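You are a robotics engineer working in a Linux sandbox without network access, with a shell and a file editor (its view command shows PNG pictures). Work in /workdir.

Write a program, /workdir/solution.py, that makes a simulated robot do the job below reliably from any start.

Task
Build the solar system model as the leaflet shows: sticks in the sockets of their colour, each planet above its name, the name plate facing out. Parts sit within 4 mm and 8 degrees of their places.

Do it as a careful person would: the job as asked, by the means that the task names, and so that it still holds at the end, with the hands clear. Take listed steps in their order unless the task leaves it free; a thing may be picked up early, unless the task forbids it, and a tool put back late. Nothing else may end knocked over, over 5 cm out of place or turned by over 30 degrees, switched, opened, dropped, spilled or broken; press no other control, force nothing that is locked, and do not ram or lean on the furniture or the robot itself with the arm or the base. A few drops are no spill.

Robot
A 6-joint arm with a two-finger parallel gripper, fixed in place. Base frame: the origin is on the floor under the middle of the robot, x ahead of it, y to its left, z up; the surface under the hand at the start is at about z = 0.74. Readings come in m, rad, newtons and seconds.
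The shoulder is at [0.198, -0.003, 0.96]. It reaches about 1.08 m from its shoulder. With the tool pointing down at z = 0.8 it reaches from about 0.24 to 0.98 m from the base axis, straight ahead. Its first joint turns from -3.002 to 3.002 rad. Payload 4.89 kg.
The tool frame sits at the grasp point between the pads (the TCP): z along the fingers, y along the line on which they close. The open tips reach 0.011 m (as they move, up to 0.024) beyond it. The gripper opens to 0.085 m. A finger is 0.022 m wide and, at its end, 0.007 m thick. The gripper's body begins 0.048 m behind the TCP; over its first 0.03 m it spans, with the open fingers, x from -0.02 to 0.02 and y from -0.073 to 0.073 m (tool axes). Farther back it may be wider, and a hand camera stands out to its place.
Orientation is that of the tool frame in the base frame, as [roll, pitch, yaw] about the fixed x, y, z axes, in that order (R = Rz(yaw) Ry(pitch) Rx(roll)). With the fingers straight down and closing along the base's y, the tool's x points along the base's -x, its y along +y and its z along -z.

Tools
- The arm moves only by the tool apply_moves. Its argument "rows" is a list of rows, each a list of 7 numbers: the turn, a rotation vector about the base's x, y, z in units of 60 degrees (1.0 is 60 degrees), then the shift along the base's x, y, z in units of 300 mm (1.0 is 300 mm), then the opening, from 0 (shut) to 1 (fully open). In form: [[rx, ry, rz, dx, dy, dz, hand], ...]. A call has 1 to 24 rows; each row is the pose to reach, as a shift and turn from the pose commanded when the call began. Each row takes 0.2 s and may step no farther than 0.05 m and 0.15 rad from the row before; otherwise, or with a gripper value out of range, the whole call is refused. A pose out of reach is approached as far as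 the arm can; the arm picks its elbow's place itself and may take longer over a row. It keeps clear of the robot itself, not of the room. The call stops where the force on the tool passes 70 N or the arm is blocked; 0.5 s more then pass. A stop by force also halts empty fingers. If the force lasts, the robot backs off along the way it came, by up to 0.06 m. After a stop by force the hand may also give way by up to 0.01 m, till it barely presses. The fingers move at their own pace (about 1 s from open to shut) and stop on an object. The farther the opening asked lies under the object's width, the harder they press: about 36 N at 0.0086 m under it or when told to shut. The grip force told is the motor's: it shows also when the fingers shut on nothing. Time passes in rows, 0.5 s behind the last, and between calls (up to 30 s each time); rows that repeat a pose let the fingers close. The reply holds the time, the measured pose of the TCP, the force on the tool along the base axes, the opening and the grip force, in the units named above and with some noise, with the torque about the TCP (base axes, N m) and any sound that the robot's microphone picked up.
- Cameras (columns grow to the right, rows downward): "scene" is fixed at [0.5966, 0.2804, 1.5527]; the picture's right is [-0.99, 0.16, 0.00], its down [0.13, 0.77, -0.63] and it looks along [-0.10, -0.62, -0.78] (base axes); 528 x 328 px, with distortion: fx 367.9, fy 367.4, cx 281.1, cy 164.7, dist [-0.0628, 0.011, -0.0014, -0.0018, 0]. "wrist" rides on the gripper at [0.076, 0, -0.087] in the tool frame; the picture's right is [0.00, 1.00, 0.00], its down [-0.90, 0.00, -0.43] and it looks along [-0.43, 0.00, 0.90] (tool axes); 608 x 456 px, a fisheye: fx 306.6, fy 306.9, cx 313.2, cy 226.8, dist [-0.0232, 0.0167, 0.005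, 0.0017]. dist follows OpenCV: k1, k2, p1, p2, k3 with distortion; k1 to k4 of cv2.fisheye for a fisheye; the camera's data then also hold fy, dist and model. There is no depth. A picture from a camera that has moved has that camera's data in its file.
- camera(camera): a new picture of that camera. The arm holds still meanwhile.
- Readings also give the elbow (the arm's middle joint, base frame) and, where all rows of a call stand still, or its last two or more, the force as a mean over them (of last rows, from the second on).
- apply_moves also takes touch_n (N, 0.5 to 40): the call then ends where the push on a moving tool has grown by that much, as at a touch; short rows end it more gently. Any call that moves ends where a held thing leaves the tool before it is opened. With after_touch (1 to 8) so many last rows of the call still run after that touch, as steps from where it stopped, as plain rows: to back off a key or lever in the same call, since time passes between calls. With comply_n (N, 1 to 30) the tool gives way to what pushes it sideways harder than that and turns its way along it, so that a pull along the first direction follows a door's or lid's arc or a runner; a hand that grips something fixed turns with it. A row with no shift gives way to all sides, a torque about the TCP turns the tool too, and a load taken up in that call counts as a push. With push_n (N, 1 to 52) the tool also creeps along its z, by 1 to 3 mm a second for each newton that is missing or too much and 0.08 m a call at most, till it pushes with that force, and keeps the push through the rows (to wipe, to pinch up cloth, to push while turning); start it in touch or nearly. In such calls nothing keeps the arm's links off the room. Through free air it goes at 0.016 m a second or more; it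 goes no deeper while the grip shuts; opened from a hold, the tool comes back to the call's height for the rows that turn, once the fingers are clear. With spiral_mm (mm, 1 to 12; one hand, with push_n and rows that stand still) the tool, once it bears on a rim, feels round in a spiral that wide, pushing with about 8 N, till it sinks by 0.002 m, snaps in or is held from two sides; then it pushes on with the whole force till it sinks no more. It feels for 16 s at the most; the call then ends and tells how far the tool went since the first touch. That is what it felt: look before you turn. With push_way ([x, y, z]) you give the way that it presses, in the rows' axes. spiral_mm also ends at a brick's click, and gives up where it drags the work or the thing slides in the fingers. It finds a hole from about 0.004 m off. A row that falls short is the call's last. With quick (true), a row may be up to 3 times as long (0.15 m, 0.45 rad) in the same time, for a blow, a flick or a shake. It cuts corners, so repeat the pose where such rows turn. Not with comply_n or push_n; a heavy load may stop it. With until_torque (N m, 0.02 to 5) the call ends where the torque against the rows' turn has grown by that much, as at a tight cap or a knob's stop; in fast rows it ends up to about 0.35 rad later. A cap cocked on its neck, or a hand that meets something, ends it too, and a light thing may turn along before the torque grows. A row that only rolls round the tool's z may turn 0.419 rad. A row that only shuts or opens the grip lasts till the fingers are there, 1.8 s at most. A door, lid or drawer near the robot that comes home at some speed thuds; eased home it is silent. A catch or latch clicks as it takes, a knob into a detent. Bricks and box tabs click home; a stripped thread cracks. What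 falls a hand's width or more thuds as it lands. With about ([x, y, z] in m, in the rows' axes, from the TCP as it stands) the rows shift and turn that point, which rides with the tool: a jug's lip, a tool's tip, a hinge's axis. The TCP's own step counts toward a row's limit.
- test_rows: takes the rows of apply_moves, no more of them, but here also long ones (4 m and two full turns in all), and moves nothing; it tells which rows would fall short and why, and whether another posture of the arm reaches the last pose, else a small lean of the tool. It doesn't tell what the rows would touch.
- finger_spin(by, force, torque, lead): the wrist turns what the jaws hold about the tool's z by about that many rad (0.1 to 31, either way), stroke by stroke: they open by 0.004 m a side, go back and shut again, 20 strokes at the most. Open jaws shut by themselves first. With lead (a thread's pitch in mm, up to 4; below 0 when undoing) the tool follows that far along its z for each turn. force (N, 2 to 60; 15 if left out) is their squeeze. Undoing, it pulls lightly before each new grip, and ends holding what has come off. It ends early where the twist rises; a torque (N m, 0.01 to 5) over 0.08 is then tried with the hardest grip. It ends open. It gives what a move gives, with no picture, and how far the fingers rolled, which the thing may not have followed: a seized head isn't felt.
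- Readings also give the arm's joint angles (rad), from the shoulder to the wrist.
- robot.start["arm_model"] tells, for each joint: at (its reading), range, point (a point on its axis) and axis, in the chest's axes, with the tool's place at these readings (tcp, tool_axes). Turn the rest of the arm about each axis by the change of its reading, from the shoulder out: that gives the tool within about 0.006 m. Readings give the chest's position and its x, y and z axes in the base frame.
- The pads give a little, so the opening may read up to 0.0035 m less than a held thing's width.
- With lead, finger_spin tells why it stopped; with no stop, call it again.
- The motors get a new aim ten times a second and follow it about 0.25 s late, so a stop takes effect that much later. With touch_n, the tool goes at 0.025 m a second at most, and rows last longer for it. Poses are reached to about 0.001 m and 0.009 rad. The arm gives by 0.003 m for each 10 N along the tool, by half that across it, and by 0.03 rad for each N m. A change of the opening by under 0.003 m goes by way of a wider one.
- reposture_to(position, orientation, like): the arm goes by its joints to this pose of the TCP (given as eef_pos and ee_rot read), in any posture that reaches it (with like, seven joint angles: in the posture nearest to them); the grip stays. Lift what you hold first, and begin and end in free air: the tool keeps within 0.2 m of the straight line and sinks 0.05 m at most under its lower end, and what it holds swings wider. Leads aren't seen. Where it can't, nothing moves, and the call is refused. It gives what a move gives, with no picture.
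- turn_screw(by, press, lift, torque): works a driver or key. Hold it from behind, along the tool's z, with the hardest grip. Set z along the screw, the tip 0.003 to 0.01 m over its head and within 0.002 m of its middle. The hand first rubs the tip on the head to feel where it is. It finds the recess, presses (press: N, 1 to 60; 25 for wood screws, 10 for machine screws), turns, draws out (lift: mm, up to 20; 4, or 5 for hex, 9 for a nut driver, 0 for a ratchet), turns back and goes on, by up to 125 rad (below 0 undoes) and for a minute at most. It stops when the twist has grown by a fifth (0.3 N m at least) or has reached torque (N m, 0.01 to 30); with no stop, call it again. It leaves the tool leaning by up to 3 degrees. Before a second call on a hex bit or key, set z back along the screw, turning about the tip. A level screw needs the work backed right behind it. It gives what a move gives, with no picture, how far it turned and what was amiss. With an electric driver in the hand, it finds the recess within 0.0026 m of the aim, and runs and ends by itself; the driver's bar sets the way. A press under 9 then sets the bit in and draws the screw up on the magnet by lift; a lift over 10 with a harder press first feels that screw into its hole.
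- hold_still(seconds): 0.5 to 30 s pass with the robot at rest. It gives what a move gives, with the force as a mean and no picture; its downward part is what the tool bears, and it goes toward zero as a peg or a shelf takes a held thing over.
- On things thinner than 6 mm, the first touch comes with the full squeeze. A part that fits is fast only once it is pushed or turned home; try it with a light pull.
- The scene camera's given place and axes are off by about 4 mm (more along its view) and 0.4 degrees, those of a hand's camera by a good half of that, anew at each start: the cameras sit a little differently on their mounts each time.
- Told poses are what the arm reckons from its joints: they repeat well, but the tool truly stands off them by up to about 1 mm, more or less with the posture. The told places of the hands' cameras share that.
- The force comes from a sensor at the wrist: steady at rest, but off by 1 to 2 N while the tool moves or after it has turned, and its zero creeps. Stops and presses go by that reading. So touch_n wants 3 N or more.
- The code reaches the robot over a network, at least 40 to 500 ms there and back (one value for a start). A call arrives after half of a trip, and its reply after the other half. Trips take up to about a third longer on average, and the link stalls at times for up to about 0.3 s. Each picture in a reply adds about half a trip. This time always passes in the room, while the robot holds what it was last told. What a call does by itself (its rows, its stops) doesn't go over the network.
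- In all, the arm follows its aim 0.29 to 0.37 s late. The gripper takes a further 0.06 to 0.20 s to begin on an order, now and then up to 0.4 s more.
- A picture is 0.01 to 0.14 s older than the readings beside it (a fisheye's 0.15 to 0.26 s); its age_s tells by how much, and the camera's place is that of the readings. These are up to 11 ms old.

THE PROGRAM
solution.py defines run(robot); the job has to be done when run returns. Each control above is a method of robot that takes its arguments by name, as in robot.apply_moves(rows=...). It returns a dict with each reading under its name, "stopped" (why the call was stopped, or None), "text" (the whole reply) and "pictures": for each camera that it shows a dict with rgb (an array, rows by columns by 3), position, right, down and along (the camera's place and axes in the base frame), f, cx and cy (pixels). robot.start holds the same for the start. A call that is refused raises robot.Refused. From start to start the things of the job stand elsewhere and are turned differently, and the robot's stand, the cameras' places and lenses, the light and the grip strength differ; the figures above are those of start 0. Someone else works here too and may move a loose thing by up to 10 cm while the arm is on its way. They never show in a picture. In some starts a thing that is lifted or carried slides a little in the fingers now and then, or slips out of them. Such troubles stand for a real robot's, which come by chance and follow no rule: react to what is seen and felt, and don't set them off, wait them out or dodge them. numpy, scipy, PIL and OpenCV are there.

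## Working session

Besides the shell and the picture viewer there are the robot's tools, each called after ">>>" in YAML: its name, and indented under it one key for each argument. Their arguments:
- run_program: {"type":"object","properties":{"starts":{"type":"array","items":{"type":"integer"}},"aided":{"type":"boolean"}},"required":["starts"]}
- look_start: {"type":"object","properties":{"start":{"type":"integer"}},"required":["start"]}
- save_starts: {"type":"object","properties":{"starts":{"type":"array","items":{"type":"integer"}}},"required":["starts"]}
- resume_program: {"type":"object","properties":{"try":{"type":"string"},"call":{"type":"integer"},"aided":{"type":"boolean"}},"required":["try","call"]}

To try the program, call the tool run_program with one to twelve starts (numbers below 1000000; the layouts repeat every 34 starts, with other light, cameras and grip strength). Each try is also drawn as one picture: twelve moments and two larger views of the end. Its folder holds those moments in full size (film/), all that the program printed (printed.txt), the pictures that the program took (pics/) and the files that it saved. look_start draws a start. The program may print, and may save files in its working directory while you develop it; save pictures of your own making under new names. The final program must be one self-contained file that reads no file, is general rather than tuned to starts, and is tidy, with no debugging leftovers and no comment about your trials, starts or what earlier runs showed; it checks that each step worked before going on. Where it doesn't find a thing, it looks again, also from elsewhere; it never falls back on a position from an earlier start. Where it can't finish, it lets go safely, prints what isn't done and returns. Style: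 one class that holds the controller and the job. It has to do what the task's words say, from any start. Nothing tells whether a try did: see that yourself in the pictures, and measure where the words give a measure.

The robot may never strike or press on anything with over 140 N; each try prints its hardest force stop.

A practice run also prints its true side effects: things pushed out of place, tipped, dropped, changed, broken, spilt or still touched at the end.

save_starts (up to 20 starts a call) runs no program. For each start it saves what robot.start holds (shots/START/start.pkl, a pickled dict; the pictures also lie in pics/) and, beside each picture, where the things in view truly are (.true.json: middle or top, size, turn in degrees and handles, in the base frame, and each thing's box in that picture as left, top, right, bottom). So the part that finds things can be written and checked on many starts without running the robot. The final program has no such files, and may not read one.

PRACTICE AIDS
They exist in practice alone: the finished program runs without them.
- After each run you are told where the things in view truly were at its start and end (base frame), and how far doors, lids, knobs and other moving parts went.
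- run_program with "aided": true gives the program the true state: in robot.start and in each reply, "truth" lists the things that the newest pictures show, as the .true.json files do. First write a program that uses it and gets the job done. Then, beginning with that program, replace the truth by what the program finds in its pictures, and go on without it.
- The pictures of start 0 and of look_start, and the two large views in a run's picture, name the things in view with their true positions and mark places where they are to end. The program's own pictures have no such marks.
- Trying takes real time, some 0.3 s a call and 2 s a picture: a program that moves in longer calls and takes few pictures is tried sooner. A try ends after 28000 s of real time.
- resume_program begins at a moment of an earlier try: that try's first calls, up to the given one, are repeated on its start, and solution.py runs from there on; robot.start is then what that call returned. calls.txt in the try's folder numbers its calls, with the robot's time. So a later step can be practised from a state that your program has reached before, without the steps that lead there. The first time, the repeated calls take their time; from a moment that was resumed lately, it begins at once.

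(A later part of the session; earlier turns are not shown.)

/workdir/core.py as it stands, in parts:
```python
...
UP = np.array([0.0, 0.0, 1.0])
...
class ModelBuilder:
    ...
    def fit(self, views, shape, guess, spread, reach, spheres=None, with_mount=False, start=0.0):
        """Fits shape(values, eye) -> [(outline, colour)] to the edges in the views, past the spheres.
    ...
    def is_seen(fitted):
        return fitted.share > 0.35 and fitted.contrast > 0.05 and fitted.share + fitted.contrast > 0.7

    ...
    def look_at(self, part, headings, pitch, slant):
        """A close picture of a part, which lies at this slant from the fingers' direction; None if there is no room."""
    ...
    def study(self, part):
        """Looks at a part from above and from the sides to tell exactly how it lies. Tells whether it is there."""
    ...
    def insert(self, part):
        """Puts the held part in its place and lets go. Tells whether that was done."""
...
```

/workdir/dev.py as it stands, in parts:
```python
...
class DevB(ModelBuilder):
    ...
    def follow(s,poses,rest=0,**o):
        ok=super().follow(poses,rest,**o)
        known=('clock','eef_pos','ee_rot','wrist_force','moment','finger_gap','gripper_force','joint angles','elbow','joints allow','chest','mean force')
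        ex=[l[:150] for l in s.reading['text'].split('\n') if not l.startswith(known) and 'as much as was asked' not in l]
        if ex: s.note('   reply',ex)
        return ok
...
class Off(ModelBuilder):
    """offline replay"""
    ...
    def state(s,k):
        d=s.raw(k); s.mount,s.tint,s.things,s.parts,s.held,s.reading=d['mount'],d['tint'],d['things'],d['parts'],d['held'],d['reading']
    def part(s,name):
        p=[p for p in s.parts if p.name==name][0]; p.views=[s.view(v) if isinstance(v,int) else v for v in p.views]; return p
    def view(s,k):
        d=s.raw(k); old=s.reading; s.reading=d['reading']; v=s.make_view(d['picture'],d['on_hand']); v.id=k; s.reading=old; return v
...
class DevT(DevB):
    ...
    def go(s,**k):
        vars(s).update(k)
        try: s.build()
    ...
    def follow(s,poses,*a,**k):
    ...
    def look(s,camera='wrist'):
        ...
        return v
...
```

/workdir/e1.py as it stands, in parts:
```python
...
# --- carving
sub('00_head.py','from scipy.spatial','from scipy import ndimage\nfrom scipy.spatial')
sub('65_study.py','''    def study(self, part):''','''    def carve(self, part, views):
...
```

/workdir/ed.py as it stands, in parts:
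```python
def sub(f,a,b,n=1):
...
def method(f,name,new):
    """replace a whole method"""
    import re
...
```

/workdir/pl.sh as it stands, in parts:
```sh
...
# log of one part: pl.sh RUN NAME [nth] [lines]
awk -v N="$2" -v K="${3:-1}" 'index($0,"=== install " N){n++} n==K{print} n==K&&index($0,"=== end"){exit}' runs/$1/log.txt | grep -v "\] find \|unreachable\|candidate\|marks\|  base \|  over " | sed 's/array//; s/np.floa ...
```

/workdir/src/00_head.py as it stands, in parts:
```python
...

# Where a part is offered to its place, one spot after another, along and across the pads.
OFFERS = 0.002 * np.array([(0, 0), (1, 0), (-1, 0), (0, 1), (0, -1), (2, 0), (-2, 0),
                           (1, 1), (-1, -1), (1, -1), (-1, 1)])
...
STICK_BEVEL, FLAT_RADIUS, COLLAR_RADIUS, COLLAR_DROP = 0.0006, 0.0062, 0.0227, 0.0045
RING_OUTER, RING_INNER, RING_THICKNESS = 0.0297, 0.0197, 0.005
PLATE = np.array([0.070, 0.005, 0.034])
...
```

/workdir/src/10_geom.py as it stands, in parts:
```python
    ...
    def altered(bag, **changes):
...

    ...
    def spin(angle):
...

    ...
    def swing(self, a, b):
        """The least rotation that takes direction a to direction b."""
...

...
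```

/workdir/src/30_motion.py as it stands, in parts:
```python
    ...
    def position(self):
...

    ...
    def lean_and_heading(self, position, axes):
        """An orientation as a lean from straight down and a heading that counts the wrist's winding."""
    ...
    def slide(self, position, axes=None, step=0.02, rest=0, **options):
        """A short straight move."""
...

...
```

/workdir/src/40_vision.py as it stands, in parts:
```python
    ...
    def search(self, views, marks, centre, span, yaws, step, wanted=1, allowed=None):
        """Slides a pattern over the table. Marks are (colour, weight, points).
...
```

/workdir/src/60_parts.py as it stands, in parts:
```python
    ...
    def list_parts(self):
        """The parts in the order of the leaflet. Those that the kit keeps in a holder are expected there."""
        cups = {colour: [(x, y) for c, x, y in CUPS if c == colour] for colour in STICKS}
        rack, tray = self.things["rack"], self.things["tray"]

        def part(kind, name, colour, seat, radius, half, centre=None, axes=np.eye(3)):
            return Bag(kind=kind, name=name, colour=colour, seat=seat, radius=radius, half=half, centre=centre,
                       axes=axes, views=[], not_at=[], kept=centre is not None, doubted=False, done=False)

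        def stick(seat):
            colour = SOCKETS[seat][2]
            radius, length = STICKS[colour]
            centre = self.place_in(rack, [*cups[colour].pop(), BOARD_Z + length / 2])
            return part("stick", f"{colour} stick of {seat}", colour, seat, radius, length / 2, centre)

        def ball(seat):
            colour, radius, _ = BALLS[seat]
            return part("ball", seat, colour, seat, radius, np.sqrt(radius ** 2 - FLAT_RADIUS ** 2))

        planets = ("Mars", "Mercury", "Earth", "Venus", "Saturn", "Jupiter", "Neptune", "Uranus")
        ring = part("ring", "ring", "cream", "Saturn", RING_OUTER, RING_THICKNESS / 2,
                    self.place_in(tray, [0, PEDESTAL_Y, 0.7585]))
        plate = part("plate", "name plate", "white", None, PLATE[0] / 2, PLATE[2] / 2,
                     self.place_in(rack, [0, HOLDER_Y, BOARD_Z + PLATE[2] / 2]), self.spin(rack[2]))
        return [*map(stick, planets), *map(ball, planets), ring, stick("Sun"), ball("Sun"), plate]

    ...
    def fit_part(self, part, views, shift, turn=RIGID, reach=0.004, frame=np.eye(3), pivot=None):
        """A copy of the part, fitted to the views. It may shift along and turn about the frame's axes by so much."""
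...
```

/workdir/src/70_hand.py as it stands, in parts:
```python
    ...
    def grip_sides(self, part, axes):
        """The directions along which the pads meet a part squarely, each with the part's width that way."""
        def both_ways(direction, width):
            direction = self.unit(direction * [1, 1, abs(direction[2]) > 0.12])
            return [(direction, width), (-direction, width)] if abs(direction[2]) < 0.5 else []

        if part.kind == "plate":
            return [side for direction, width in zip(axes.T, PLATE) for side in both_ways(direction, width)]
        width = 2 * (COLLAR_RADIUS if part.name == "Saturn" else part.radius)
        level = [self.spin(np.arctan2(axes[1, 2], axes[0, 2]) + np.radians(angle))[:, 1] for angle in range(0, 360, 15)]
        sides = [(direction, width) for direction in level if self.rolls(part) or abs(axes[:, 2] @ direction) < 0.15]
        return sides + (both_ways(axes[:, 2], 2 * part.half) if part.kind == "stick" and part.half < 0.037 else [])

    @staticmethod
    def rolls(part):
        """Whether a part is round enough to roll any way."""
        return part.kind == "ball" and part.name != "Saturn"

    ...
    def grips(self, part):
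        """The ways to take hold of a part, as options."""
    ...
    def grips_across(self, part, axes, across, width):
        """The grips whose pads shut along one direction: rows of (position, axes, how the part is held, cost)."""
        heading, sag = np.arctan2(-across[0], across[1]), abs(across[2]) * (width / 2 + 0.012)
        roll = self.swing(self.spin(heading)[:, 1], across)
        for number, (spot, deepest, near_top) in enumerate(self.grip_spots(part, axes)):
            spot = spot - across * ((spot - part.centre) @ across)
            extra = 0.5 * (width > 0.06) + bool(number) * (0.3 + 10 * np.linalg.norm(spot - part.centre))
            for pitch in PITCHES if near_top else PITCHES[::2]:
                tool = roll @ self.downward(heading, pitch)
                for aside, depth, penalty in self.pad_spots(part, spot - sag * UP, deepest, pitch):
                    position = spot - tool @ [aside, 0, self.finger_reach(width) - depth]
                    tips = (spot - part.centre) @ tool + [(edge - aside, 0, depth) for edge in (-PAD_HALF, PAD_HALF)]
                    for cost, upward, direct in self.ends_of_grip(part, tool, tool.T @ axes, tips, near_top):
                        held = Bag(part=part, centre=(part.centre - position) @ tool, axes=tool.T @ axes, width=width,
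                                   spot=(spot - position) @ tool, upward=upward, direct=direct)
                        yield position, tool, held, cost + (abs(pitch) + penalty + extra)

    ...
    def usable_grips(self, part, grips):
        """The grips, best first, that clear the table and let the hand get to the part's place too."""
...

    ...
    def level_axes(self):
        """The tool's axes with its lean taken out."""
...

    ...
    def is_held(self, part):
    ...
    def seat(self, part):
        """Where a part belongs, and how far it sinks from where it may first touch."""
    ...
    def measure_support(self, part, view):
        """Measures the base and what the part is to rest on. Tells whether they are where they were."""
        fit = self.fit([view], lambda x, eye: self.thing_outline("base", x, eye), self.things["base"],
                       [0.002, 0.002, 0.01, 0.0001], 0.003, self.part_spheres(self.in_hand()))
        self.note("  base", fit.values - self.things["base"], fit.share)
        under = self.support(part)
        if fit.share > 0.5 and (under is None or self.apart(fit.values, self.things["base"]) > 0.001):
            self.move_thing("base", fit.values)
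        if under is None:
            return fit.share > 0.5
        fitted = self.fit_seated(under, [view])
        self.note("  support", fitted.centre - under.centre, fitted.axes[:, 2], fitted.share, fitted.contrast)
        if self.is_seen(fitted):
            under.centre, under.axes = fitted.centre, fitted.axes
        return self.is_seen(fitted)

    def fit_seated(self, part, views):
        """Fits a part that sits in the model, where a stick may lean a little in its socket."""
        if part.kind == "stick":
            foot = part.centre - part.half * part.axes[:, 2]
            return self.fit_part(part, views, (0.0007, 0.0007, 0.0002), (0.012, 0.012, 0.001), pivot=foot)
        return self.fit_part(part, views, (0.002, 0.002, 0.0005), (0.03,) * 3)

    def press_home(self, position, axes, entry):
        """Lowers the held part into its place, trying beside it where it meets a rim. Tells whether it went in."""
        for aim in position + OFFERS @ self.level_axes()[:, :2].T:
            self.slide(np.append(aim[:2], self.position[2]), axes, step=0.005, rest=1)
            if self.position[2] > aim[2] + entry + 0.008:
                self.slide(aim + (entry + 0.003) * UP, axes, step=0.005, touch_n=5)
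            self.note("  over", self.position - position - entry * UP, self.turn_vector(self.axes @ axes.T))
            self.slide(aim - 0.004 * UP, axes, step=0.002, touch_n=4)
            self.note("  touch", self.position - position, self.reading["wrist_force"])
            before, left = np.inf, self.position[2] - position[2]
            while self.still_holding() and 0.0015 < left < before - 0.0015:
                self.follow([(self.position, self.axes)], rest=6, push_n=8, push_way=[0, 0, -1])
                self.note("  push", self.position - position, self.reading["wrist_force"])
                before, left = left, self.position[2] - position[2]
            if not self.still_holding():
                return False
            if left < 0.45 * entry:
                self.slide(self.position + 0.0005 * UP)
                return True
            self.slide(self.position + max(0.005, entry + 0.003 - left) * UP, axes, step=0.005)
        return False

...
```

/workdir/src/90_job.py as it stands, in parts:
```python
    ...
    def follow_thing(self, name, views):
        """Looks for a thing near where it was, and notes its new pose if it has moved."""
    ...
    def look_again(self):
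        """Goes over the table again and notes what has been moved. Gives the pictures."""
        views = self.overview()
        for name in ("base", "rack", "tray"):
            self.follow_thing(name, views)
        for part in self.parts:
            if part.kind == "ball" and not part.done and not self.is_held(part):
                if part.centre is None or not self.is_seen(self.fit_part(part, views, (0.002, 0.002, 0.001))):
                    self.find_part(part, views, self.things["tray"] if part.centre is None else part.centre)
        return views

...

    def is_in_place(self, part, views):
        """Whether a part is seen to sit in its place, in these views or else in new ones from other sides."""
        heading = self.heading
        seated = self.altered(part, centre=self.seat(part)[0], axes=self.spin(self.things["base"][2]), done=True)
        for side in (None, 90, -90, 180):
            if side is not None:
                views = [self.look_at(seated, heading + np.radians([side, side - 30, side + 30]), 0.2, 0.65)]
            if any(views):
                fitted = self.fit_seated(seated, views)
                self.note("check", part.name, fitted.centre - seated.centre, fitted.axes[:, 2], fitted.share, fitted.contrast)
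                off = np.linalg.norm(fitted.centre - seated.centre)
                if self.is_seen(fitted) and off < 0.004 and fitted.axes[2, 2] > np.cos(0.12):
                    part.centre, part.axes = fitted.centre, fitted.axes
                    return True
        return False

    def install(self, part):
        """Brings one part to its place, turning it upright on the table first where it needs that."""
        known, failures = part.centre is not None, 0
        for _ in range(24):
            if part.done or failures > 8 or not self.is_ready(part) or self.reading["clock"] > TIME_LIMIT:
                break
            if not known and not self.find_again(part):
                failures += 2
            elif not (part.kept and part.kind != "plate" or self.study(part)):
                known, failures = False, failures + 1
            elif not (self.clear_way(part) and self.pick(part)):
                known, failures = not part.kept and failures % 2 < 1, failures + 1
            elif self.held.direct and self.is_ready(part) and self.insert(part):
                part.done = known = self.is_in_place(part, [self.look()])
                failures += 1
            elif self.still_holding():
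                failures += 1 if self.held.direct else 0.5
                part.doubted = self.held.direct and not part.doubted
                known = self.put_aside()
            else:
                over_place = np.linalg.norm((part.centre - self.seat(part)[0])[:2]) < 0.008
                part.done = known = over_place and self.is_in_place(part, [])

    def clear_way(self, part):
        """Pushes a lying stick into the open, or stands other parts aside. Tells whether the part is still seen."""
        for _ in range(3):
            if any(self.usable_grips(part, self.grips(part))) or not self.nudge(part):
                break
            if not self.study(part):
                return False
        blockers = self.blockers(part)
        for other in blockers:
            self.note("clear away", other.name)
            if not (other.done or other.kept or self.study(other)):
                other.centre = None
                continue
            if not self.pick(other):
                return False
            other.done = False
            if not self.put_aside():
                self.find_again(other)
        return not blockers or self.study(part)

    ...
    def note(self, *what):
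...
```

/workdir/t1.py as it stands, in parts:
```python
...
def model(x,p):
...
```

```bash
cd /workdir && grep -n "kept" src/*.py; grep -h "check Sun" runs/021_start12/log.txt runs/023_start117/log.txt | cut -c1-120; cat ed.py; python3 - <<'E'
import glob,re,numpy as np
from collections import defaultdict
D=defaultdict(list)
for f in sorted(glob.glob('runs/0[12]*/log.txt')):
    if int(f.split('/')[1][:3])<14: continue
    t=None
    for l in open(f):
        m=re.search(r'\]   (touch|push) \[(.*?)\]',l)
        if m: t=np.array(m.group(2).split(),float)
        m=re.search(r'\] check (.*?) \[',l)
        if m and t is not None: D[m.group(1).split(' of')[0].split()[-1]].append(t[2]); t=None
for n,L in D.items(): print(n,len(L),np.round(np.sort(L)[[0,len(L)//2,-3,-2,-1]]*1000,1))
E
```

```text
src/60_parts.py:11:                       axes=axes, views=[], not_at=[], kept=centre is not None, doubted=False, done=False)
src/60_parts.py:40:            if part.kept or part.done:
src/70_hand.py:251:        part.views, part.kept = [], False
src/90_job.py:8:            if part.done if name == "base" else part.kept and (part.kind == "ring") == (name == "tray"):
src/90_job.py:40:        if part.kept and self.is_seen(self.fit_part(part, views, (0.002, 0.002, 0.0005), (0.03,) * 3)):
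src/90_job.py:42:        part.kept = False
src/90_job.py:72:            elif not (part.kept and part.kind != "plate" or self.study(part)):
src/90_job.py:75:                known, failures = not part.kept and failures % 2 < 1, failures + 1
src/90_job.py:97:            if not (other.done or other.kept or self.study(other)):
[1718s v237] check Sun [-0.0001  0.0018 -0.0001] [0. 0. 1.] 0.2972 -0.0020
[1724s v238] check Sun [-0.0031 -0.0019  0.0002] [0. 0. 1.] 0.2864 0.0014
[1732s v239] check Sun [ 0.0014  0.0001 -0.0001] [0. 0. 1.] 0.2515 0.0003
[2094s v276] check Sun [ 0.0004 -0.0003  0.0001] [0. 0. 1.] 0.9792 0.4367
[2600s v380] check Sun [ 0.0004 -0.0002  0.0002] [0. 0. 1.] 0.9010 0.4984
[3014s v467] check Sun [ 0.0005 -0.0001  0.0002] [0. 0. 1.] 0.9375 0.5242
[3433s v554] check Sun [ 0.0006 -0.0001  0.0004] [0. 0. 1.] 0.8542 0.4967
[1362s v176] check Sun [-0.0034 -0.0033  0.0002] [0. 0. 1.] 0.8958 0.4369
[1366s v177] check Sun [-0.0029 -0.003  -0.    ] [0. 0. 1.] 0.8333 0.2122
[1371s v178] check Sun [-0.0035 -0.0036  0.0002] [0. 0. 1.] 0.7708 0.4330
[1379s v179] check Sun [-0.0034 -0.0031 -0.0004] [0. 0. 1.] 0.9583 0.3476
def sub(f,a,b,n=1):
    p='/workdir/src/'+f if not f.startswith('/') else f; s=open(p).read()
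    assert s.count(a)>=1,(f,a)
    assert n==0 or s.count(a)==n,(f,a,s.count(a))
    open(p,'w').write(s.replace(a,b))
def method(f,name,new):
    """replace a whole method"""
    import re
    p='/workdir/src/'+f; s=open(p).read()
    m=re.search(r'(    @\w+\n)?    def '+name+r'\(.*?(?=\n\n+    (?:def |@|# ---|# Out)|\n*\Z)',s,re.S)
    assert m,name
    open(p,'w').write(s[:m.start()]+new.strip('\n')+s[m.end():])
stick 210 [-5.2  0.2 10.1 13.  13.9]
Earth 21 [-1.6 -1.  -0.4 -0.3 -0.1]
Saturn 21 [-1.8 -0.8 -0.3  0.4  2.1]
Mercury 20 [-3.2 -1.2 -0.7 -0.6 -0.5]
Mars 21 [-1.9 -1.  -0.4 -0.1  1.4]
Venus 21 [-1.2 -0.5 -0.1 -0.1 -0.1]
Neptune 19 [-1.3 -0.7 -0.4 -0.4 -0.4]
Uranus 19 [-1.7 -0.7 -0.4 -0.3 -0.1]
Sun 18 [-0.8 -0.2  0.1  0.1  0.2]
plate 19 [-2.1 -0.7  0.1  0.2  4.5]
ring 19 [-3.7 -1.  -0.6 -0.5 -0.3]
Jupiter 17 [-1.8 -0.9 -0.3 -0.3  6.8]
```

```bash
cd /workdir && awk '/=== install Sun/{n=1} n' runs/023_start117/log.txt | grep -v "\] find \|candidate\|marks\|  over\|  base" | sed 's/array//; s/np.float64//; s/  */ /g' | cut -c1-150 | head -50; python3 - <<'E'
import glob,re,numpy as np
for f in sorted(glob.glob('runs/0[12]*/log.txt')):
    if int(f.split('/')[1][:3])<14: continue
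    L=open(f).read().split('\n'); t=None
    for i,l in enumerate(L):
        m=re.search(r'\]   (touch|push) \[(.*?)\]',l)
        if m: t=np.array(m.group(2).split(),float); j=i
        m=re.search(r'\] check (.*?) \[',l)
        if m and t is not None:
            if t[2]>0.003: print(f); print('\n'.join(re.sub(' +',' ',x)[:130] for x in L[j-3:i+1]))
            t=None
E
```

```text
[1268s v168] === install Sun
[1274s v169] refit Sun 1 [ 0.2951 -0.6381 0.7656] [0. 0. 1.] False 0.8542 0.5655
[1276s v170] refit Sun 2 [ 0.2953 -0.6382 0.7658] [0. 0. 1.] False 0.8646 0.3829
[1280s v171] refit Sun 3 [ 0.2954 -0.6382 0.766 ] [0. 0. 1.] False 0.8125 0.2833
[1285s v172] refit Sun 4 [ 0.2955 -0.6379 0.7662] [0. 0. 1.] False 0.7292 0.2600
[1295s v173] refit Sun 5 [ 0.2954 -0.638 0.7661] [0. 0. 1.] False 0.7250 0.2883
[1301s v173] grip Sun [ 0.2954 -0.638 0.7741] (([0., 0., 0.]), (-2.356194490192345)) room 0.0156 gap 0.0680 direct True [ 0. 0. -1.]
[1301s v174] hover [ 0.2955 -0.6379 0.7661] [ 0.0001 0.0001 -0. ] [0. 0. 1.] 0.9167 0.4255
[1306s v174] at grip [ 0.0003 0.0002 -0.0002] [0.3, 0.3, 0.7]
[1308s v174] shut 0.0548 [-0.1, -0.1, 0.3]
[1316s v174] seat Sun [ 0.5946 -0.306 0.9063] (([0., 0., 0.]), (-2.356194490192345)) room 0.0215
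[1316s v175] held [-0.0003 0.0003 0.0111] [-0. -0. -0.] 0.8684 0.2856
[1316s v175] support [ 0.0022 0.0022 -0.0001] [0.0305 0.0268 0.9992] 0.9348 0.6443
[1322s v175] touch [ 0.0002 -0.0004 0.0153] [-1.2, -1.1, 1.4]
[1324s v175] push [ 0.0001 -0.0008 0.015 ] [-0.8, 0.3, 7.1]
[1328s v175] touch [0.0012 0.0007 0.0151] [-0.1, -1.0, 0.6]
[1330s v175] push [0.0009 0.0009 0.0148] [0.8, -0.5, 6.9]
[1333s v175] touch [-0.001 -0.0019 0.0152] [-1.3, -0.1, 2.1]
[1335s v175] push [-0.0013 -0.0024 0.0149] [0.1, -0.3, 7.1]
[1339s v175] touch [ 0.0019 -0.0018 0.0151] [0.1, 0.3, 0.9]
[1341s v175] push [ 0.0016 -0.0018 0.0149] [0.5, -1.0, 7.3]
[1344s v175] touch [-0.0014 0.0007 0.0153] [-0.5, 0.8, 1.0]
[1346s v175] push [-0.0014 0.0007 0.0151] [0.1, -0.3, 7.2]
[1350s v175] touch [0.0034 0.0025 0.0153] [0.5, -0.6, 1.6]
[1352s v175] push [0.0034 0.0024 0.015 ] [1.3, -0.3, 7.3]
[1358s v175] touch [-0.002 -0.0034 -0.0007] [-0.4, 1.1, 0.2]
[1362s v176] check Sun [-0.0034 -0.0033 0.0002] [0. 0. 1.] 0.8958 0.4369
[1366s v177] check Sun [-0.0029 -0.003 -0. ] [0. 0. 1.] 0.8333 0.2122
[1371s v178] check Sun [-0.0035 -0.0036 0.0002] [0. 0. 1.] 0.7708 0.4330
[1379s v179] check Sun [-0.0034 -0.0031 -0.0004] [0. 0. 1.] 0.9583 0.3476
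[1503s v211] === end Sun False real 1255
[1503s v211] === install name plate
[1533s v216] shape name plate 5 [ 0.7044 -0.0225 0.7646] [ 0.0345 -0.0342 0.9988] 0.84 0.59 | [ 0.7044 -0.0225 0.7646] [ 0.0336 -0.0326 0.9989] 0.83 0
[1533s v216] ink [0.2357 0.075 0.1278 0.1 ]
[1537s v216] grip name plate [ 0.7044 -0.0224 0.794 ] (([0., 0., 0.]), (-2.4487871771742884)) room 0.0100 gap 0.0170 direct True [ 0.0049 0.0507 -0.99
[1537s v217] hover [ 0.7044 -0.0231 0.7646] [ 0.0001 -0.0007 0. ] [ 0.0354 -0.0332 0.9988] 0.9375 0.7998
[1541s v217] at grip [0.0004 0.0001 0.0004] [-0.1, -0.5, 0.7]
[1542s v217] shut 0.0048 [-0.1, -0.9, 1.0]
[1544s v217] lost name plate [ 0.7049 -0.0225 0.8192]
[1545s v217] reply ['stopped in row 1: the held thing left the tool; the commanded pose is now the measured one']
[1607s v229] shape name plate 5 [ 0.7047 -0.0239 0.7646] [-0.0069 0.0136 0.9999] 0.74 0.54 | [ 0.7048 -0.024 0.7646] [-0.0102 0.0165 0.9998] 0.74 0.54
[1607s v229] ink [0.0609 0.2146 0.1 0.0415]
[1612s v229] grip name plate [ 0.7048 -0.0239 0.794 ] (([0., 0., 0.]), (0.6936435176120578)) room 0.0101 gap 0.0170 direct True [-0.0032 0.0152 -0.999
[1612s v230] hover [ 0.704 -0.0241 0.7646] [-0.0008 -0.0001 -0. ] [-0.0088 0.0163 0.9998] 0.9786 0.6729
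[1616s v230] at grip [ 0.0002 -0.0006 -0.0004] [-0.1, 0.3, -0.6]
[1618s v230] shut 0.0048 [-0.1, 0.9, 0.1]
[1619s v230] lost name plate [ 0.7048 -0.0244 0.8185]
[1620s v230] reply ['stopped in row 1: the held thing left the tool; the commanded pose is now the measured one']
[1680s v242] shape name plate 5 [ 0.7047 -0.0232 0.7645] [ 0.004 -0.0033 1. ] 0.71 0.49 | [ 0.7048 -0.0232 0.7645] [0.0021 0.0002 1. ] 0.70 0.50 | [ 0
[1680s v242] ink [0.0815 0.2065 0.1 0.0492]
runs/014_start4/log.txt
[185s v20] touch [-0.0035 -0.0029 0.0162] [-1.4, -1.6, 0.7]
[187s v20] push [-0.0041 -0.0034 0.0084] [-2.1, -3.0, 1.5]
[189s v20] push [-0.0039 -0.0033 0.0054] [-2.5, -1.4, 7.0]
[191s v20] push [-0.0037 -0.0032 0.0046] [-1.7, -1.5, 6.4]
[196s v21] truth red stick [ 0.455 -0.203 0.783] tilt 0 yaw -85.0 z [0.758, 0.808]
[196s v21] check red stick of Mars [ 0. -0.0002 0. ] [ 0.0014 -0.0044 1. ] 0.7500 0.1357
runs/019_start46/log.txt
[549s v81] push [ 0.0005 -0.0003 0.03 ] [-1.3, 0.5, 9.2]
[552s v81] over [-0.0016 0.0014 0.0029] [ 0.0054 -0.0026 0.0001]
[554s v81] touch [-0.0014 0.0011 0.0101] [-0.4, 0.3, 1.3]
[556s v81] push [-0.0012 0.0009 0.0101] [-0.8, 0.4, 7.9]
[561s v82] truth green stick [ 0.588 -0.238 0.803] tilt 0 yaw -145.0 z [0.758, 0.848]
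[561s v82] check green stick of Saturn [0.0005 0. 0. ] [ 0.0068 -0.0014 1. ] 0.8095 0.5875
runs/020_start47/log.txt
[139s v21] base [-0.0001 -0.0002 -0.0005 -0. ] 0.9559
[143s v21] over [-0.0001 -0.0002 0.0029] [ 0.0018 -0.0016 -0. ]
[146s v21] touch [-0.0001 0. 0.0142] [-0.3, 0.5, 0.4]
[148s v21] push [ 0.0001 -0.001 0.0139] [-1.4, 0.6, 6.8]
[152s v22] truth yellow stick [ 0.645 -0.27 0.793] tilt 0 yaw -154.0 z [0.758, 0.828]
[152s v22] check yellow stick of Earth [0. 0.0002 0. ] [0.0055 0.003 1. ] 0.8250 0.5604
runs/021_start50/log.txt
[250s v33] base [ 0.0001 -0.0001 -0. 0. ] 0.8969
[255s v33] over [0.0009 0.0001 0.003 ] [ 0.0006 -0.0005 -0. ]
[258s v33] touch [ 0.0003 -0. 0.0077] [0.1, -0.5, 0.9]
[260s v33] push [ 0.0004 -0.0001 0.0076] [-0.8, 0.2, 7.9]
[265s v34] check blue stick of Neptune [0.0005 0.0002 0. ] [0.0028 0.0029 1. ] 0.8864 0.5309
runs/023_start110/log.txt
[980s v109] support [-0.0005 -0.0001 -0. ] [-0.0093 -0.0129 0.9999] 0.6905 0.5221
[985s v109] over [ 0.0002 -0.0002 0.0031] [-0.0006 0.007 0. ]
[987s v109] touch [ 0. -0. 0.0072] [-0.5, 0.0, 0.0]
[990s v109] push [ 0.0008 -0.0002 0.0068] [-0.2, -0.1, 7.5]
[996s v110] check Jupiter [-0.0007 -0.0009 -0. ] [0. 0. 1.] 0.2809 -0.0007
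runs/023_start117/log.txt
[254s v33] base [ 0.0001 -0.0002 -0.0008 -0. ] 0.8951
[258s v33] over [0. 0. 0.003] [-0.0003 0.0029 -0.0001]
[260s v33] touch [0.0002 0. 0.013 ] [-0.6, -0.4, 0.4]
[263s v33] push [ 0.0005 -0.0001 0.013 ] [-2.0, 0.7, 8.2]
[267s v34] check blue stick of Neptune [-0.0002 -0.0014 -0. ] [ 0.0017 -0.0206 0.9998] 0.3088 0.0674
runs/026_start179/log.txt
[943s v125] over [0.0024 0.0031 0.0008] [-0.0001 0.0017 0.0008]
[944s v125] touch [0.0026 0.003 0.0087] [-0.4, -0.1, 0.1]
[946s v125] push [0.0021 0.0024 0.006 ] [-1.5, -1.9, 6.5]
[948s v125] push [0.0019 0.0025 0.0045] [-1.2, -2.1, 5.7]
[953s v126] check name plate [ 0.0023 0.0026 -0.0002] [-0.0116 -0.0031 0.9999] 1.0000 0.7287
```

```bash
cd /workdir && cp -r src src_026 && cat > e2.py <<'E'
from ed import *
# holder instead of kept
sub('60_parts.py','''        def part(kind, name, colour, seat, radius, half, centre=None, axes=np.eye(3)):
            return Bag(kind=kind, name=name, colour=colour, seat=seat, radius=radius, half=half, centre=centre,
                       axes=axes, views=[], not_at=[], kept=centre is not None, doubted=False, done=False)
''','''        def part(kind, name, colour, seat, radius, half, holder=None, centre=None, axes=np.eye(3)):
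            return Bag(kind=kind, name=name, colour=colour, seat=seat, radius=radius, half=half, holder=holder,
                       centre=centre, axes=axes, views=[], not_at=[], doubted=False, done=False)
''')
sub('60_parts.py','''colour, seat, radius, length / 2, centre)''','''colour, seat, radius, length / 2, "rack", centre)''')
sub('60_parts.py','''RING_OUTER, RING_THICKNESS / 2,
''','''RING_OUTER, RING_THICKNESS / 2, "tray",
''')
sub('60_parts.py','''PLATE[0] / 2, PLATE[2] / 2,
''','''PLATE[0] / 2, PLATE[2] / 2, "rack",
''')
sub('60_parts.py','if part.kept or part.done:','if part.holder:')
sub('70_hand.py','part.views, part.kept = [], False','part.views, part.holder = [], None')
sub('90_job.py','''if part.done if name == "base" else part.kept and (part.kind == "ring") == (name == "tray"):''','if part.holder == name:')
sub('90_job.py','if part.kept and self.is_seen(','if part.holder and self.is_seen(')
sub('90_job.py','part.kept = False','part.holder = None')
sub('90_job.py','(part.kept and part.kind != "plate" or','(part.holder and part.kind != "plate" or')
sub('90_job.py','not part.kept and failures','not part.holder and failures')
sub('90_job.py','(other.done or other.kept or self.study(other))','(other.holder or self.study(other))')
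sub('90_job.py','return not blockers or self.study(part)','return not blockers or part.holder or self.study(part)')
sub('90_job.py','if part.kind == "ball" and not part.done and not self.is_held(part):','if part.kind == "ball" and not part.holder and not self.is_held(part):')
sub('90_job.py','''                part.done = known = self.is_in_place(part, [self.look()])
                failures += 1
''','''                part.done = self.is_in_place(part, [self.look()])
                known, failures = part.holder, failures + 1
''')
sub('90_job.py','''                part.done = known = over_place and self.is_in_place(part, [])
''','''                part.done = over_place and self.is_in_place(part, [])
                known = part.holder
''')
method('90_job.py','is_in_place','''
    def is_in_place(self, part, views):
        """Whether a part is seen to sit in its place, in these views or else with new ones from other sides.

        A part that is seen there, even askew, is noted as it sits."""
        heading, shown, part.holder = self.heading, [], None
        seated = self.altered(part, centre=self.seat(part)[0], axes=self.spin(self.things["base"][2]), holder="base")
        for side in (None, 90, -90, 180):
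            if side is not None:
                views = [self.look_at(seated, heading + np.radians([side, side - 30, side + 30]), 0.2, 0.65)]
            if any(views) and self.is_seen(fitted := self.fit_seated(seated, shown + views)):
                self.note("check", part.name, fitted.centre - seated.centre, fitted.axes[:, 2], fitted.share, fitted.contrast)
                part.centre, part.axes, part.holder, shown = fitted.centre, fitted.axes, "base", shown + views
                if np.linalg.norm(part.centre - seated.centre) < 0.0035 and part.axes[2, 2] > np.cos(0.1):
                    return True
        return False
''')
method('70_hand.py','fit_seated','''
    def fit_seated(self, part, views):
        """Fits a part that sits in the model. A stick may lean in its socket; one view hardly tells a part's height."""
        if part.kind == "stick":
            foot = part.centre - part.half * part.axes[:, 2]
            return self.fit_part(part, views, (0.0007, 0.0007, 0.0002), (0.012, 0.012, 0.001), pivot=foot)
        if len(views) == 1:
            return self.fit_part(part, views, (0.002, 0.002, 0.0005), (0.03,) * 3)
        return self.fit_part(part, views, (0.003,) * 3, (0.1,) * 3, 0.005)
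''')
sub('70_hand.py','''            under.centre, under.axes = fitted.centre, fitted.axes
        return self.is_seen(fitted)
''','''            under.centre, under.axes = fitted.centre, fitted.axes
        hidden_by_part = fitted.visible <= 12
        return self.is_seen(fitted) or hidden_by_part and fit.share > 0.5
''')
sub('70_hand.py','''        for aim in position + OFFERS @ self.level_axes()[:, :2].T:
''','''        ways, deep_enough = self.level_axes()[:, :2].T, 0.45 * entry
        if self.held.part.kind == "plate":
            ways, deep_enough = 0.5 * self.spin(self.things["base"][2]).T[[1, 0]], 0.25 * entry
        for aim in position + OFFERS @ ways:
''')
sub('70_hand.py','if left < 0.45 * entry:','if left < deep_enough:')
sub('00_head.py','''# Where a part is offered to its place, one spot after another, along and across the pads.''','''# Where a part is offered to its place, one spot after another, along and across the pads.
# The name plate takes half steps, across its slot first.''')
# Saturn, obliquely
sub('70_hand.py','''        width = 2 * (COLLAR_RADIUS if part.name == "Saturn" else part.radius)
        level = [self.spin(np.arctan2(axes[1, 2], axes[0, 2]) + np.radians(angle))[:, 1] for angle in range(0, 360, 15)]
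        sides = [(direction, width) for direction in level if self.rolls(part) or abs(axes[:, 2] @ direction) < 0.15]
''','''        level = [self.spin(np.arctan2(axes[1, 2], axes[0, 2]) + np.radians(angle))[:, 1] for angle in range(0, 360, 15)]
        if part.name == "Saturn":
            slants = np.arccos(level @ axes[:, 2])
            rims = COLLAR_RADIUS * np.sin(slants) + COLLAR_DROP * np.outer([1, -1], np.cos(slants))
            return list(zip(level, np.maximum(rims, part.radius).sum(0)))
        sides = [(way, 2 * part.radius) for way in level if part.kind == "ball" or abs(axes[:, 2] @ way) < 0.15]
''')
sub('70_hand.py','"""The directions along which the pads meet a part squarely, each with the part\'s width that way."""','"""The directions along which the pads get a firm hold of a part, each with the part\'s width that way."""')
sub('70_hand.py','''        roll = self.swing(self.spin(heading)[:, 1], across)
''','''        roll = self.swing(self.spin(heading)[:, 1], across)
        awkward = 0.5 * (width > 0.06) + 8 * (part.name == "Saturn" and abs(axes[:, 2] @ across) > 0.15)
''')
sub('70_hand.py','extra = 0.5 * (width > 0.06) + bool(number)','extra = awkward + bool(number)')
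E
python3 e2.py && ./mk.sh && python3 - <<'E'
import re
s=open('/workdir/dev.py').read()
s=s.replace("""d['parts'],d['held'],d['reading']
""","""d['parts'],d['held'],d['reading']
        for p in s.parts+([s.held.part] if s.held else []):
            if not hasattr(p,'holder'): p.holder='base' if p.done else None if not p.kept else 'tray' if p.kind=='ring' else 'rack'
""")
open('/workdir/dev.py','w').write(s)
E
cat > t44.py <<'E'
from dev import *
o=Off('026_start181',71)
p=o.part('Saturn')
t=time.time(); G=o.grips(p); print(len(G),time.time()-t)
U=list(islice(o.usable_grips(p,G),200)); print(len(U),time.time()-t)
for g in U[:8]: print(g.position,*o.lean_and_heading(g.position,g.axes),round(g.cost,1),round(g.room,4),g.held.width,g.held.axes[:,2],g.held.upward)
E
python3 t44.py
cat > t45.py <<'E'
from dev import *
import re
for r in sys.argv[1:]:
    run=r.split('/')[-1]
    L=open(f'/workdir/runs/{run}/log.txt').read().strip().split('\n')
    idx=[i for i,l in enumerate(L) if '] find base' in l]; ends=[i for i,l in enumerate(L) if '=== end' in l]
    if not idx or not ends or idx[-1]<ends[-1]: continue
    i=[j for j in idx if j>ends[-1]][0]
    k=int(re.search(r'v(\d+)\]',L[i]).group(1)); k0=int(re.search(r'v(\d+)\]',L[ends[-1]]).group(1))
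    o=Off(run); o.state(k); o.quiet=True
    V=[o.view(j) for j in range(k0+1,k+1)]
    if not 2<len(V)<5: continue
    o.follow_thing('base',V); out=[]; t=time.time()
    for p in o.parts:
        if not p.done or p.kind=='stick': continue
        s=o.altered(p,centre=o.seat(p)[0],axes=o.spin(o.things['base'][2]),holder='base'); f=o.fit_seated(s,V)
        d=np.linalg.norm(f.centre-s.centre); a=np.arccos(min(1,f.axes[2,2]))
        if d>0.0022 or a>0.04 or not o.is_seen(f): out.append(f"{p.name[:7]} {np.round((f.centre-s.centre)*1000,1)} {a:.2f} sh{f.share:.2f} c{f.contrast:.2f} {o.is_seen(f)}")
    print(run,len(V),round(time.time()-t,1),' | '.join(out),flush=True)
E
python3 t45.py $(for d in runs/01[8-9]* runs/02*; do [ -f $d/log.txt ] && echo $d; done)
```

```text
2880 0.12246394157409668
52 3.617114305496216
[ 0.5389 -0.7125  0.7763] [ 0.3848 -0.4744  0.    ] -2.4601504682607542 19.7 0.0068 0.038 [-0.2917 -0.861   0.4166] [-0.5736  0.     -0.8192]
[ 0.5399 -0.7116  0.7772] [ 0.3298 -0.4067  0.    ] -2.4601504682607542 19.8 0.0067 0.038 [-0.2543 -0.861   0.4404] [-0.5736  0.     -0.8192]
[ 0.5411 -0.7107  0.778 ] [ 0.2749 -0.3389  0.    ] -2.4601504682607542 19.9 0.0066 0.038 [-0.2149 -0.861   0.4609] [-0.5736  0.     -0.8192]
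[ 0.5409 -0.7108  0.7706] [ 0.4398 -0.5422  0.    ] -2.4601504682607542 19.1 0.0038 0.038 [-0.3269 -0.861   0.3896] [-0.5736  0.     -0.8192]
[ 0.5435 -0.7087  0.7791] [ 0.1649 -0.2033  0.    ] 0.6814421853290393 19.4 0.0052 0.038 [0.1316 0.861  0.4912] [ 0.866 -0.    -0.5  ]
[ 0.5423 -0.7097  0.7786] [ 0.2199 -0.2711  0.    ] -2.4601504682607542 19.9 0.0063 0.038 [-0.1739 -0.861   0.4779] [-0.5736  0.     -0.8192]
[ 0.5416 -0.7102  0.7713] [ 0.3848 -0.4744  0.    ] -2.4601504682607542 19.2 0.0037 0.038 [-0.2917 -0.861   0.4166] [-0.5736  0.     -0.8192]
[ 0.5447 -0.7077  0.7795] [ 0.1099 -0.1356  0.    ] 0.6814421853290393 19.5 0.0051 0.038 [0.0883 0.861  0.5008] [ 0.866 -0.    -0.5  ]
021_start12 4 0.7 
021_start50 4 0.8 
022_start44 4 0.4 
022_start58 4 0.3 
023_start107 4 0.8 
023_start110 4 0.7 Jupiter [ 1.4 -1.5 -0.9] 0.00 sh0.74 c0.58 True
023_start117 4 0.6 
023_start58 4 0.7 
024_start104 4 0.7 Jupiter [ 0.   3.3 -0.8] 0.00 sh0.67 c0.49 True
024_start107 4 0.6 
024_start117 4 0.7 
024_start122 4 0.8 
026_start174 4 0.7 
026_start176 4 0.8 
026_start179 4 0.7 Jupiter [ 2.2 -0.4 -0.6] 0.00 sh0.69 c0.60 True | name pl [3.3 4.2 4.8] 0.14 sh0.89 c0.64 True
026_start181 4 0.6 
026_start184 4 0.7 Jupiter [ 2.   3.3 -0.6] 0.00 sh0.79 c0.53 True
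026_start188 4 0.7 
```

```bash
cd /workdir && cat natsol.py; cat > testsol.py <<'E'
import sys; sys.path.insert(0,'/workdir')
from dev import *
class T(DevT):
    n=0; redo={'Jupiter':1,'Sun':1,'ring':1}
    def press_home(s,position,axes,entry):
        if s.held.part.kind!='plate': return super().press_home(position,axes,entry)
        s.n+=1; B=s.spin(s.things['base'][2])
        if s.n==1:
            aim=position+B@[-0.0035,0,0]
            s.slide(np.append(aim[:2],s.position[2]),axes,step=0.005,rest=1); s.slide(aim+0.013*UP,axes,step=0.005); s.slide(aim,axes,step=0.002,touch_n=4)
            for _ in range(3): s.follow([(s.position,s.axes)],rest=6,push_n=8,push_way=[0,0,-1])
            s.note('FORCED ASKEW',s.position-position); return True
        return super().press_home(position+B@[0,-0.0014,0],axes,entry)
    def is_in_place(s,part,views):
        ok=super().is_in_place(part,views)
        if ok and s.redo.get(part.name): s.redo[part.name]-=1; s.note('FORCED REDO'); return False
        return ok
    def next_part(s,given_up):
        return super().next_part(given_up|{p.name for p in s.parts if not(p.seat in('Saturn','Jupiter','Sun') or p.kind=='plate')})
    def is_ready(s,part):
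        return (part.seat in('Saturn','Jupiter','Sun') or part.kind=='plate') and super().is_ready(part)
def run(robot):
    T(robot).go(cap=2000,partcap=700,stop=False)
E
cp testsol.py solution.py
```

```text
import sys; sys.path.insert(0,'/workdir')
from dev import *
def run(robot):
    DevT(robot).go(cap=2600, partcap=900, stop=False)
```

>>> run_program:
  starts: [181,179]

```text
start 181: the program ran to its end; ended at 634 s after 421 calls; force stops 0; side effects: none; picture: runs/027_start181/film.png
truly, at the start (base frame, m): starry model base middle [0.557, -0.394, 0.759], turned -134.0 degrees; red stick middle [0.71, -0.215, 0.773], turned -134.0 degrees; grey planet middle [0.485, -0.725, 0.75], turned 135.0 degrees; yellow stick middle [0.784, -0.218, 0.783], turned -134.0 degrees; cream planet middle [0.279, -0.633, 0.761], turned 78.0 degrees; yellow stick middle [0.78, -0.144, 0.783], turned -134.0 degrees; blue planet middle [0.439, -0.583, 0.762], turned -90.0 degrees; red stick middle [0.714, -0.289, 0.773], turned -134.0 degrees; red planet middle [0.29, -0.779, 0.751], turned -11.0 degrees; green stick middle [0.819, -0.182, 0.793], turned -134.0 degrees; brown planet middle [0.343, -0.732, 0.779], turned -135.0 degrees; planet ring middle [0.242, -0.518, 0.758], turned -135.0 degrees; green stick middle [0.675, -0.251, 0.793], turned -134.0 degrees; yellow planet middle [0.547, -0.706, 0.759], turned 55.0 degrees; blue stick middle [0.745, -0.179, 0.803], turned -134.0 degrees; teal planet middle [0.192, -0.713, 0.757], turned 157.0 degrees
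truly, at the end (base frame, m): starry model base middle [0.557, -0.394, 0.759], turned -134.0 degrees; red stick middle [0.71, -0.215, 0.773], turned -134.0 degrees; grey planet middle [0.485, -0.725, 0.75], turned 135.0 degrees; yellow stick middle [0.784, -0.218, 0.783], turned -134.0 degrees; cream planet middle [0.279, -0.633, 0.761], turned 78.0 degrees; yellow stick middle [0.78, -0.143, 0.783], turned -134.0 degrees; blue planet middle [0.439, -0.583, 0.762], turned -90.0 degrees; red stick middle [0.714, -0.289, 0.773], turned -134.0 degrees; red planet middle [0.29, -0.779, 0.751], turned -11.0 degrees; green stick middle [0.594, -0.476, 0.803], turned -134.0 degrees; brown planet middle [0.595, -0.474, 0.859], turned -135.0 degrees; planet ring middle [0.594, -0.301, 0.853], turned -118.0 degrees; green stick middle [0.593, -0.301, 0.803], turned -133.0 degrees; yellow planet middle [0.593, -0.301, 0.854], turned 12.0 degrees; blue stick middle [0.745, -0.179, 0.803], turned -134.0 degrees; teal planet middle [0.192, -0.713, 0.757], turned 157.0 degrees
Not done: red stick of Mars, red stick of Mercury, yellow stick of Earth, yellow stick of Venus, blue stick of Neptune, blue stick of Uranus, Mars, Mercury, Earth, Venus, Neptune, Uranus

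start 179: the program ran to its end; ended at 603 s after 396 calls; force stops 0; side effects: none; picture: runs/027_start179/film.png
truly, at the start (base frame, m): starry model base middle [0.62, -0.243, 0.759], turned -132.0 degrees; red stick middle [0.765, -0.049, 0.773], turned -138.0 degrees; grey planet middle [0.359, -0.611, 0.75], turned -137.0 degrees; yellow stick middle [0.839, -0.056, 0.783], turned -138.0 degrees; cream planet middle [0.454, -0.293, 0.753], turned 72.0 degrees; yellow stick middle [0.839, 0.018, 0.783], turned -138.0 degrees; blue planet middle [0.224, -0.366, 0.754], turned 106.0 degrees; red stick middle [0.765, -0.123, 0.773], turned -138.0 degrees; red planet middle [0.408, -0.404, 0.759], turned 167.0 degrees; green stick middle [0.876, -0.023, 0.793], turned -138.0 degrees; brown planet middle [0.294, -0.583, 0.763], turned 56.0 degrees; planet ring middle [0.313, -0.376, 0.758], turned -135.0 degrees; green stick middle [0.728, -0.083, 0.793], turned -138.0 degrees; yellow planet middle [0.244, -0.515, 0.758], turned -65.0 degrees; blue stick middle [0.802, -0.015, 0.803], turned -138.0 degrees; teal planet middle [0.376, -0.682, 0.757], turned -51.0 degrees
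truly, at the end (base frame, m): starry model base middle [0.62, -0.243, 0.759], turned -132.0 degrees; red stick middle [0.765, -0.049, 0.773], turned -138.0 degrees; grey planet middle [0.359, -0.611, 0.75], turned -137.0 degrees; yellow stick middle [0.839, -0.056, 0.783], turned -138.0 degrees; cream planet middle [0.454, -0.293, 0.753], turned 72.0 degrees; yellow stick middle [0.839, 0.018, 0.783], turned -138.0 degrees; blue planet middle [0.224, -0.366, 0.754], turned 106.0 degrees; red stick middle [0.765, -0.123, 0.773], turned -138.0 degrees; red planet middle [0.408, -0.404, 0.759], turned 167.0 degrees; green stick middle [0.66, -0.324, 0.803], turned -137.0 degrees; brown planet middle [0.661, -0.323, 0.859], turned 56.0 degrees; planet ring middle [0.653, -0.149, 0.853], turned -60.0 degrees; green stick middle [0.653, -0.15, 0.803], turned -138.0 degrees; yellow planet middle [0.653, -0.149, 0.854], turned -61.0 degrees; blue stick middle [0.802, -0.015, 0.803], turned -138.0 degrees; teal planet middle [0.376, -0.682, 0.757], turned -51.0 degrees
Not done: red stick of Mars, red stick of Mercury, yellow stick of Earth, yellow stick of Venus, blue stick of Neptune, blue stick of Uranus, Mars, Mercury, Earth, Venus, Neptune, Uranus
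```

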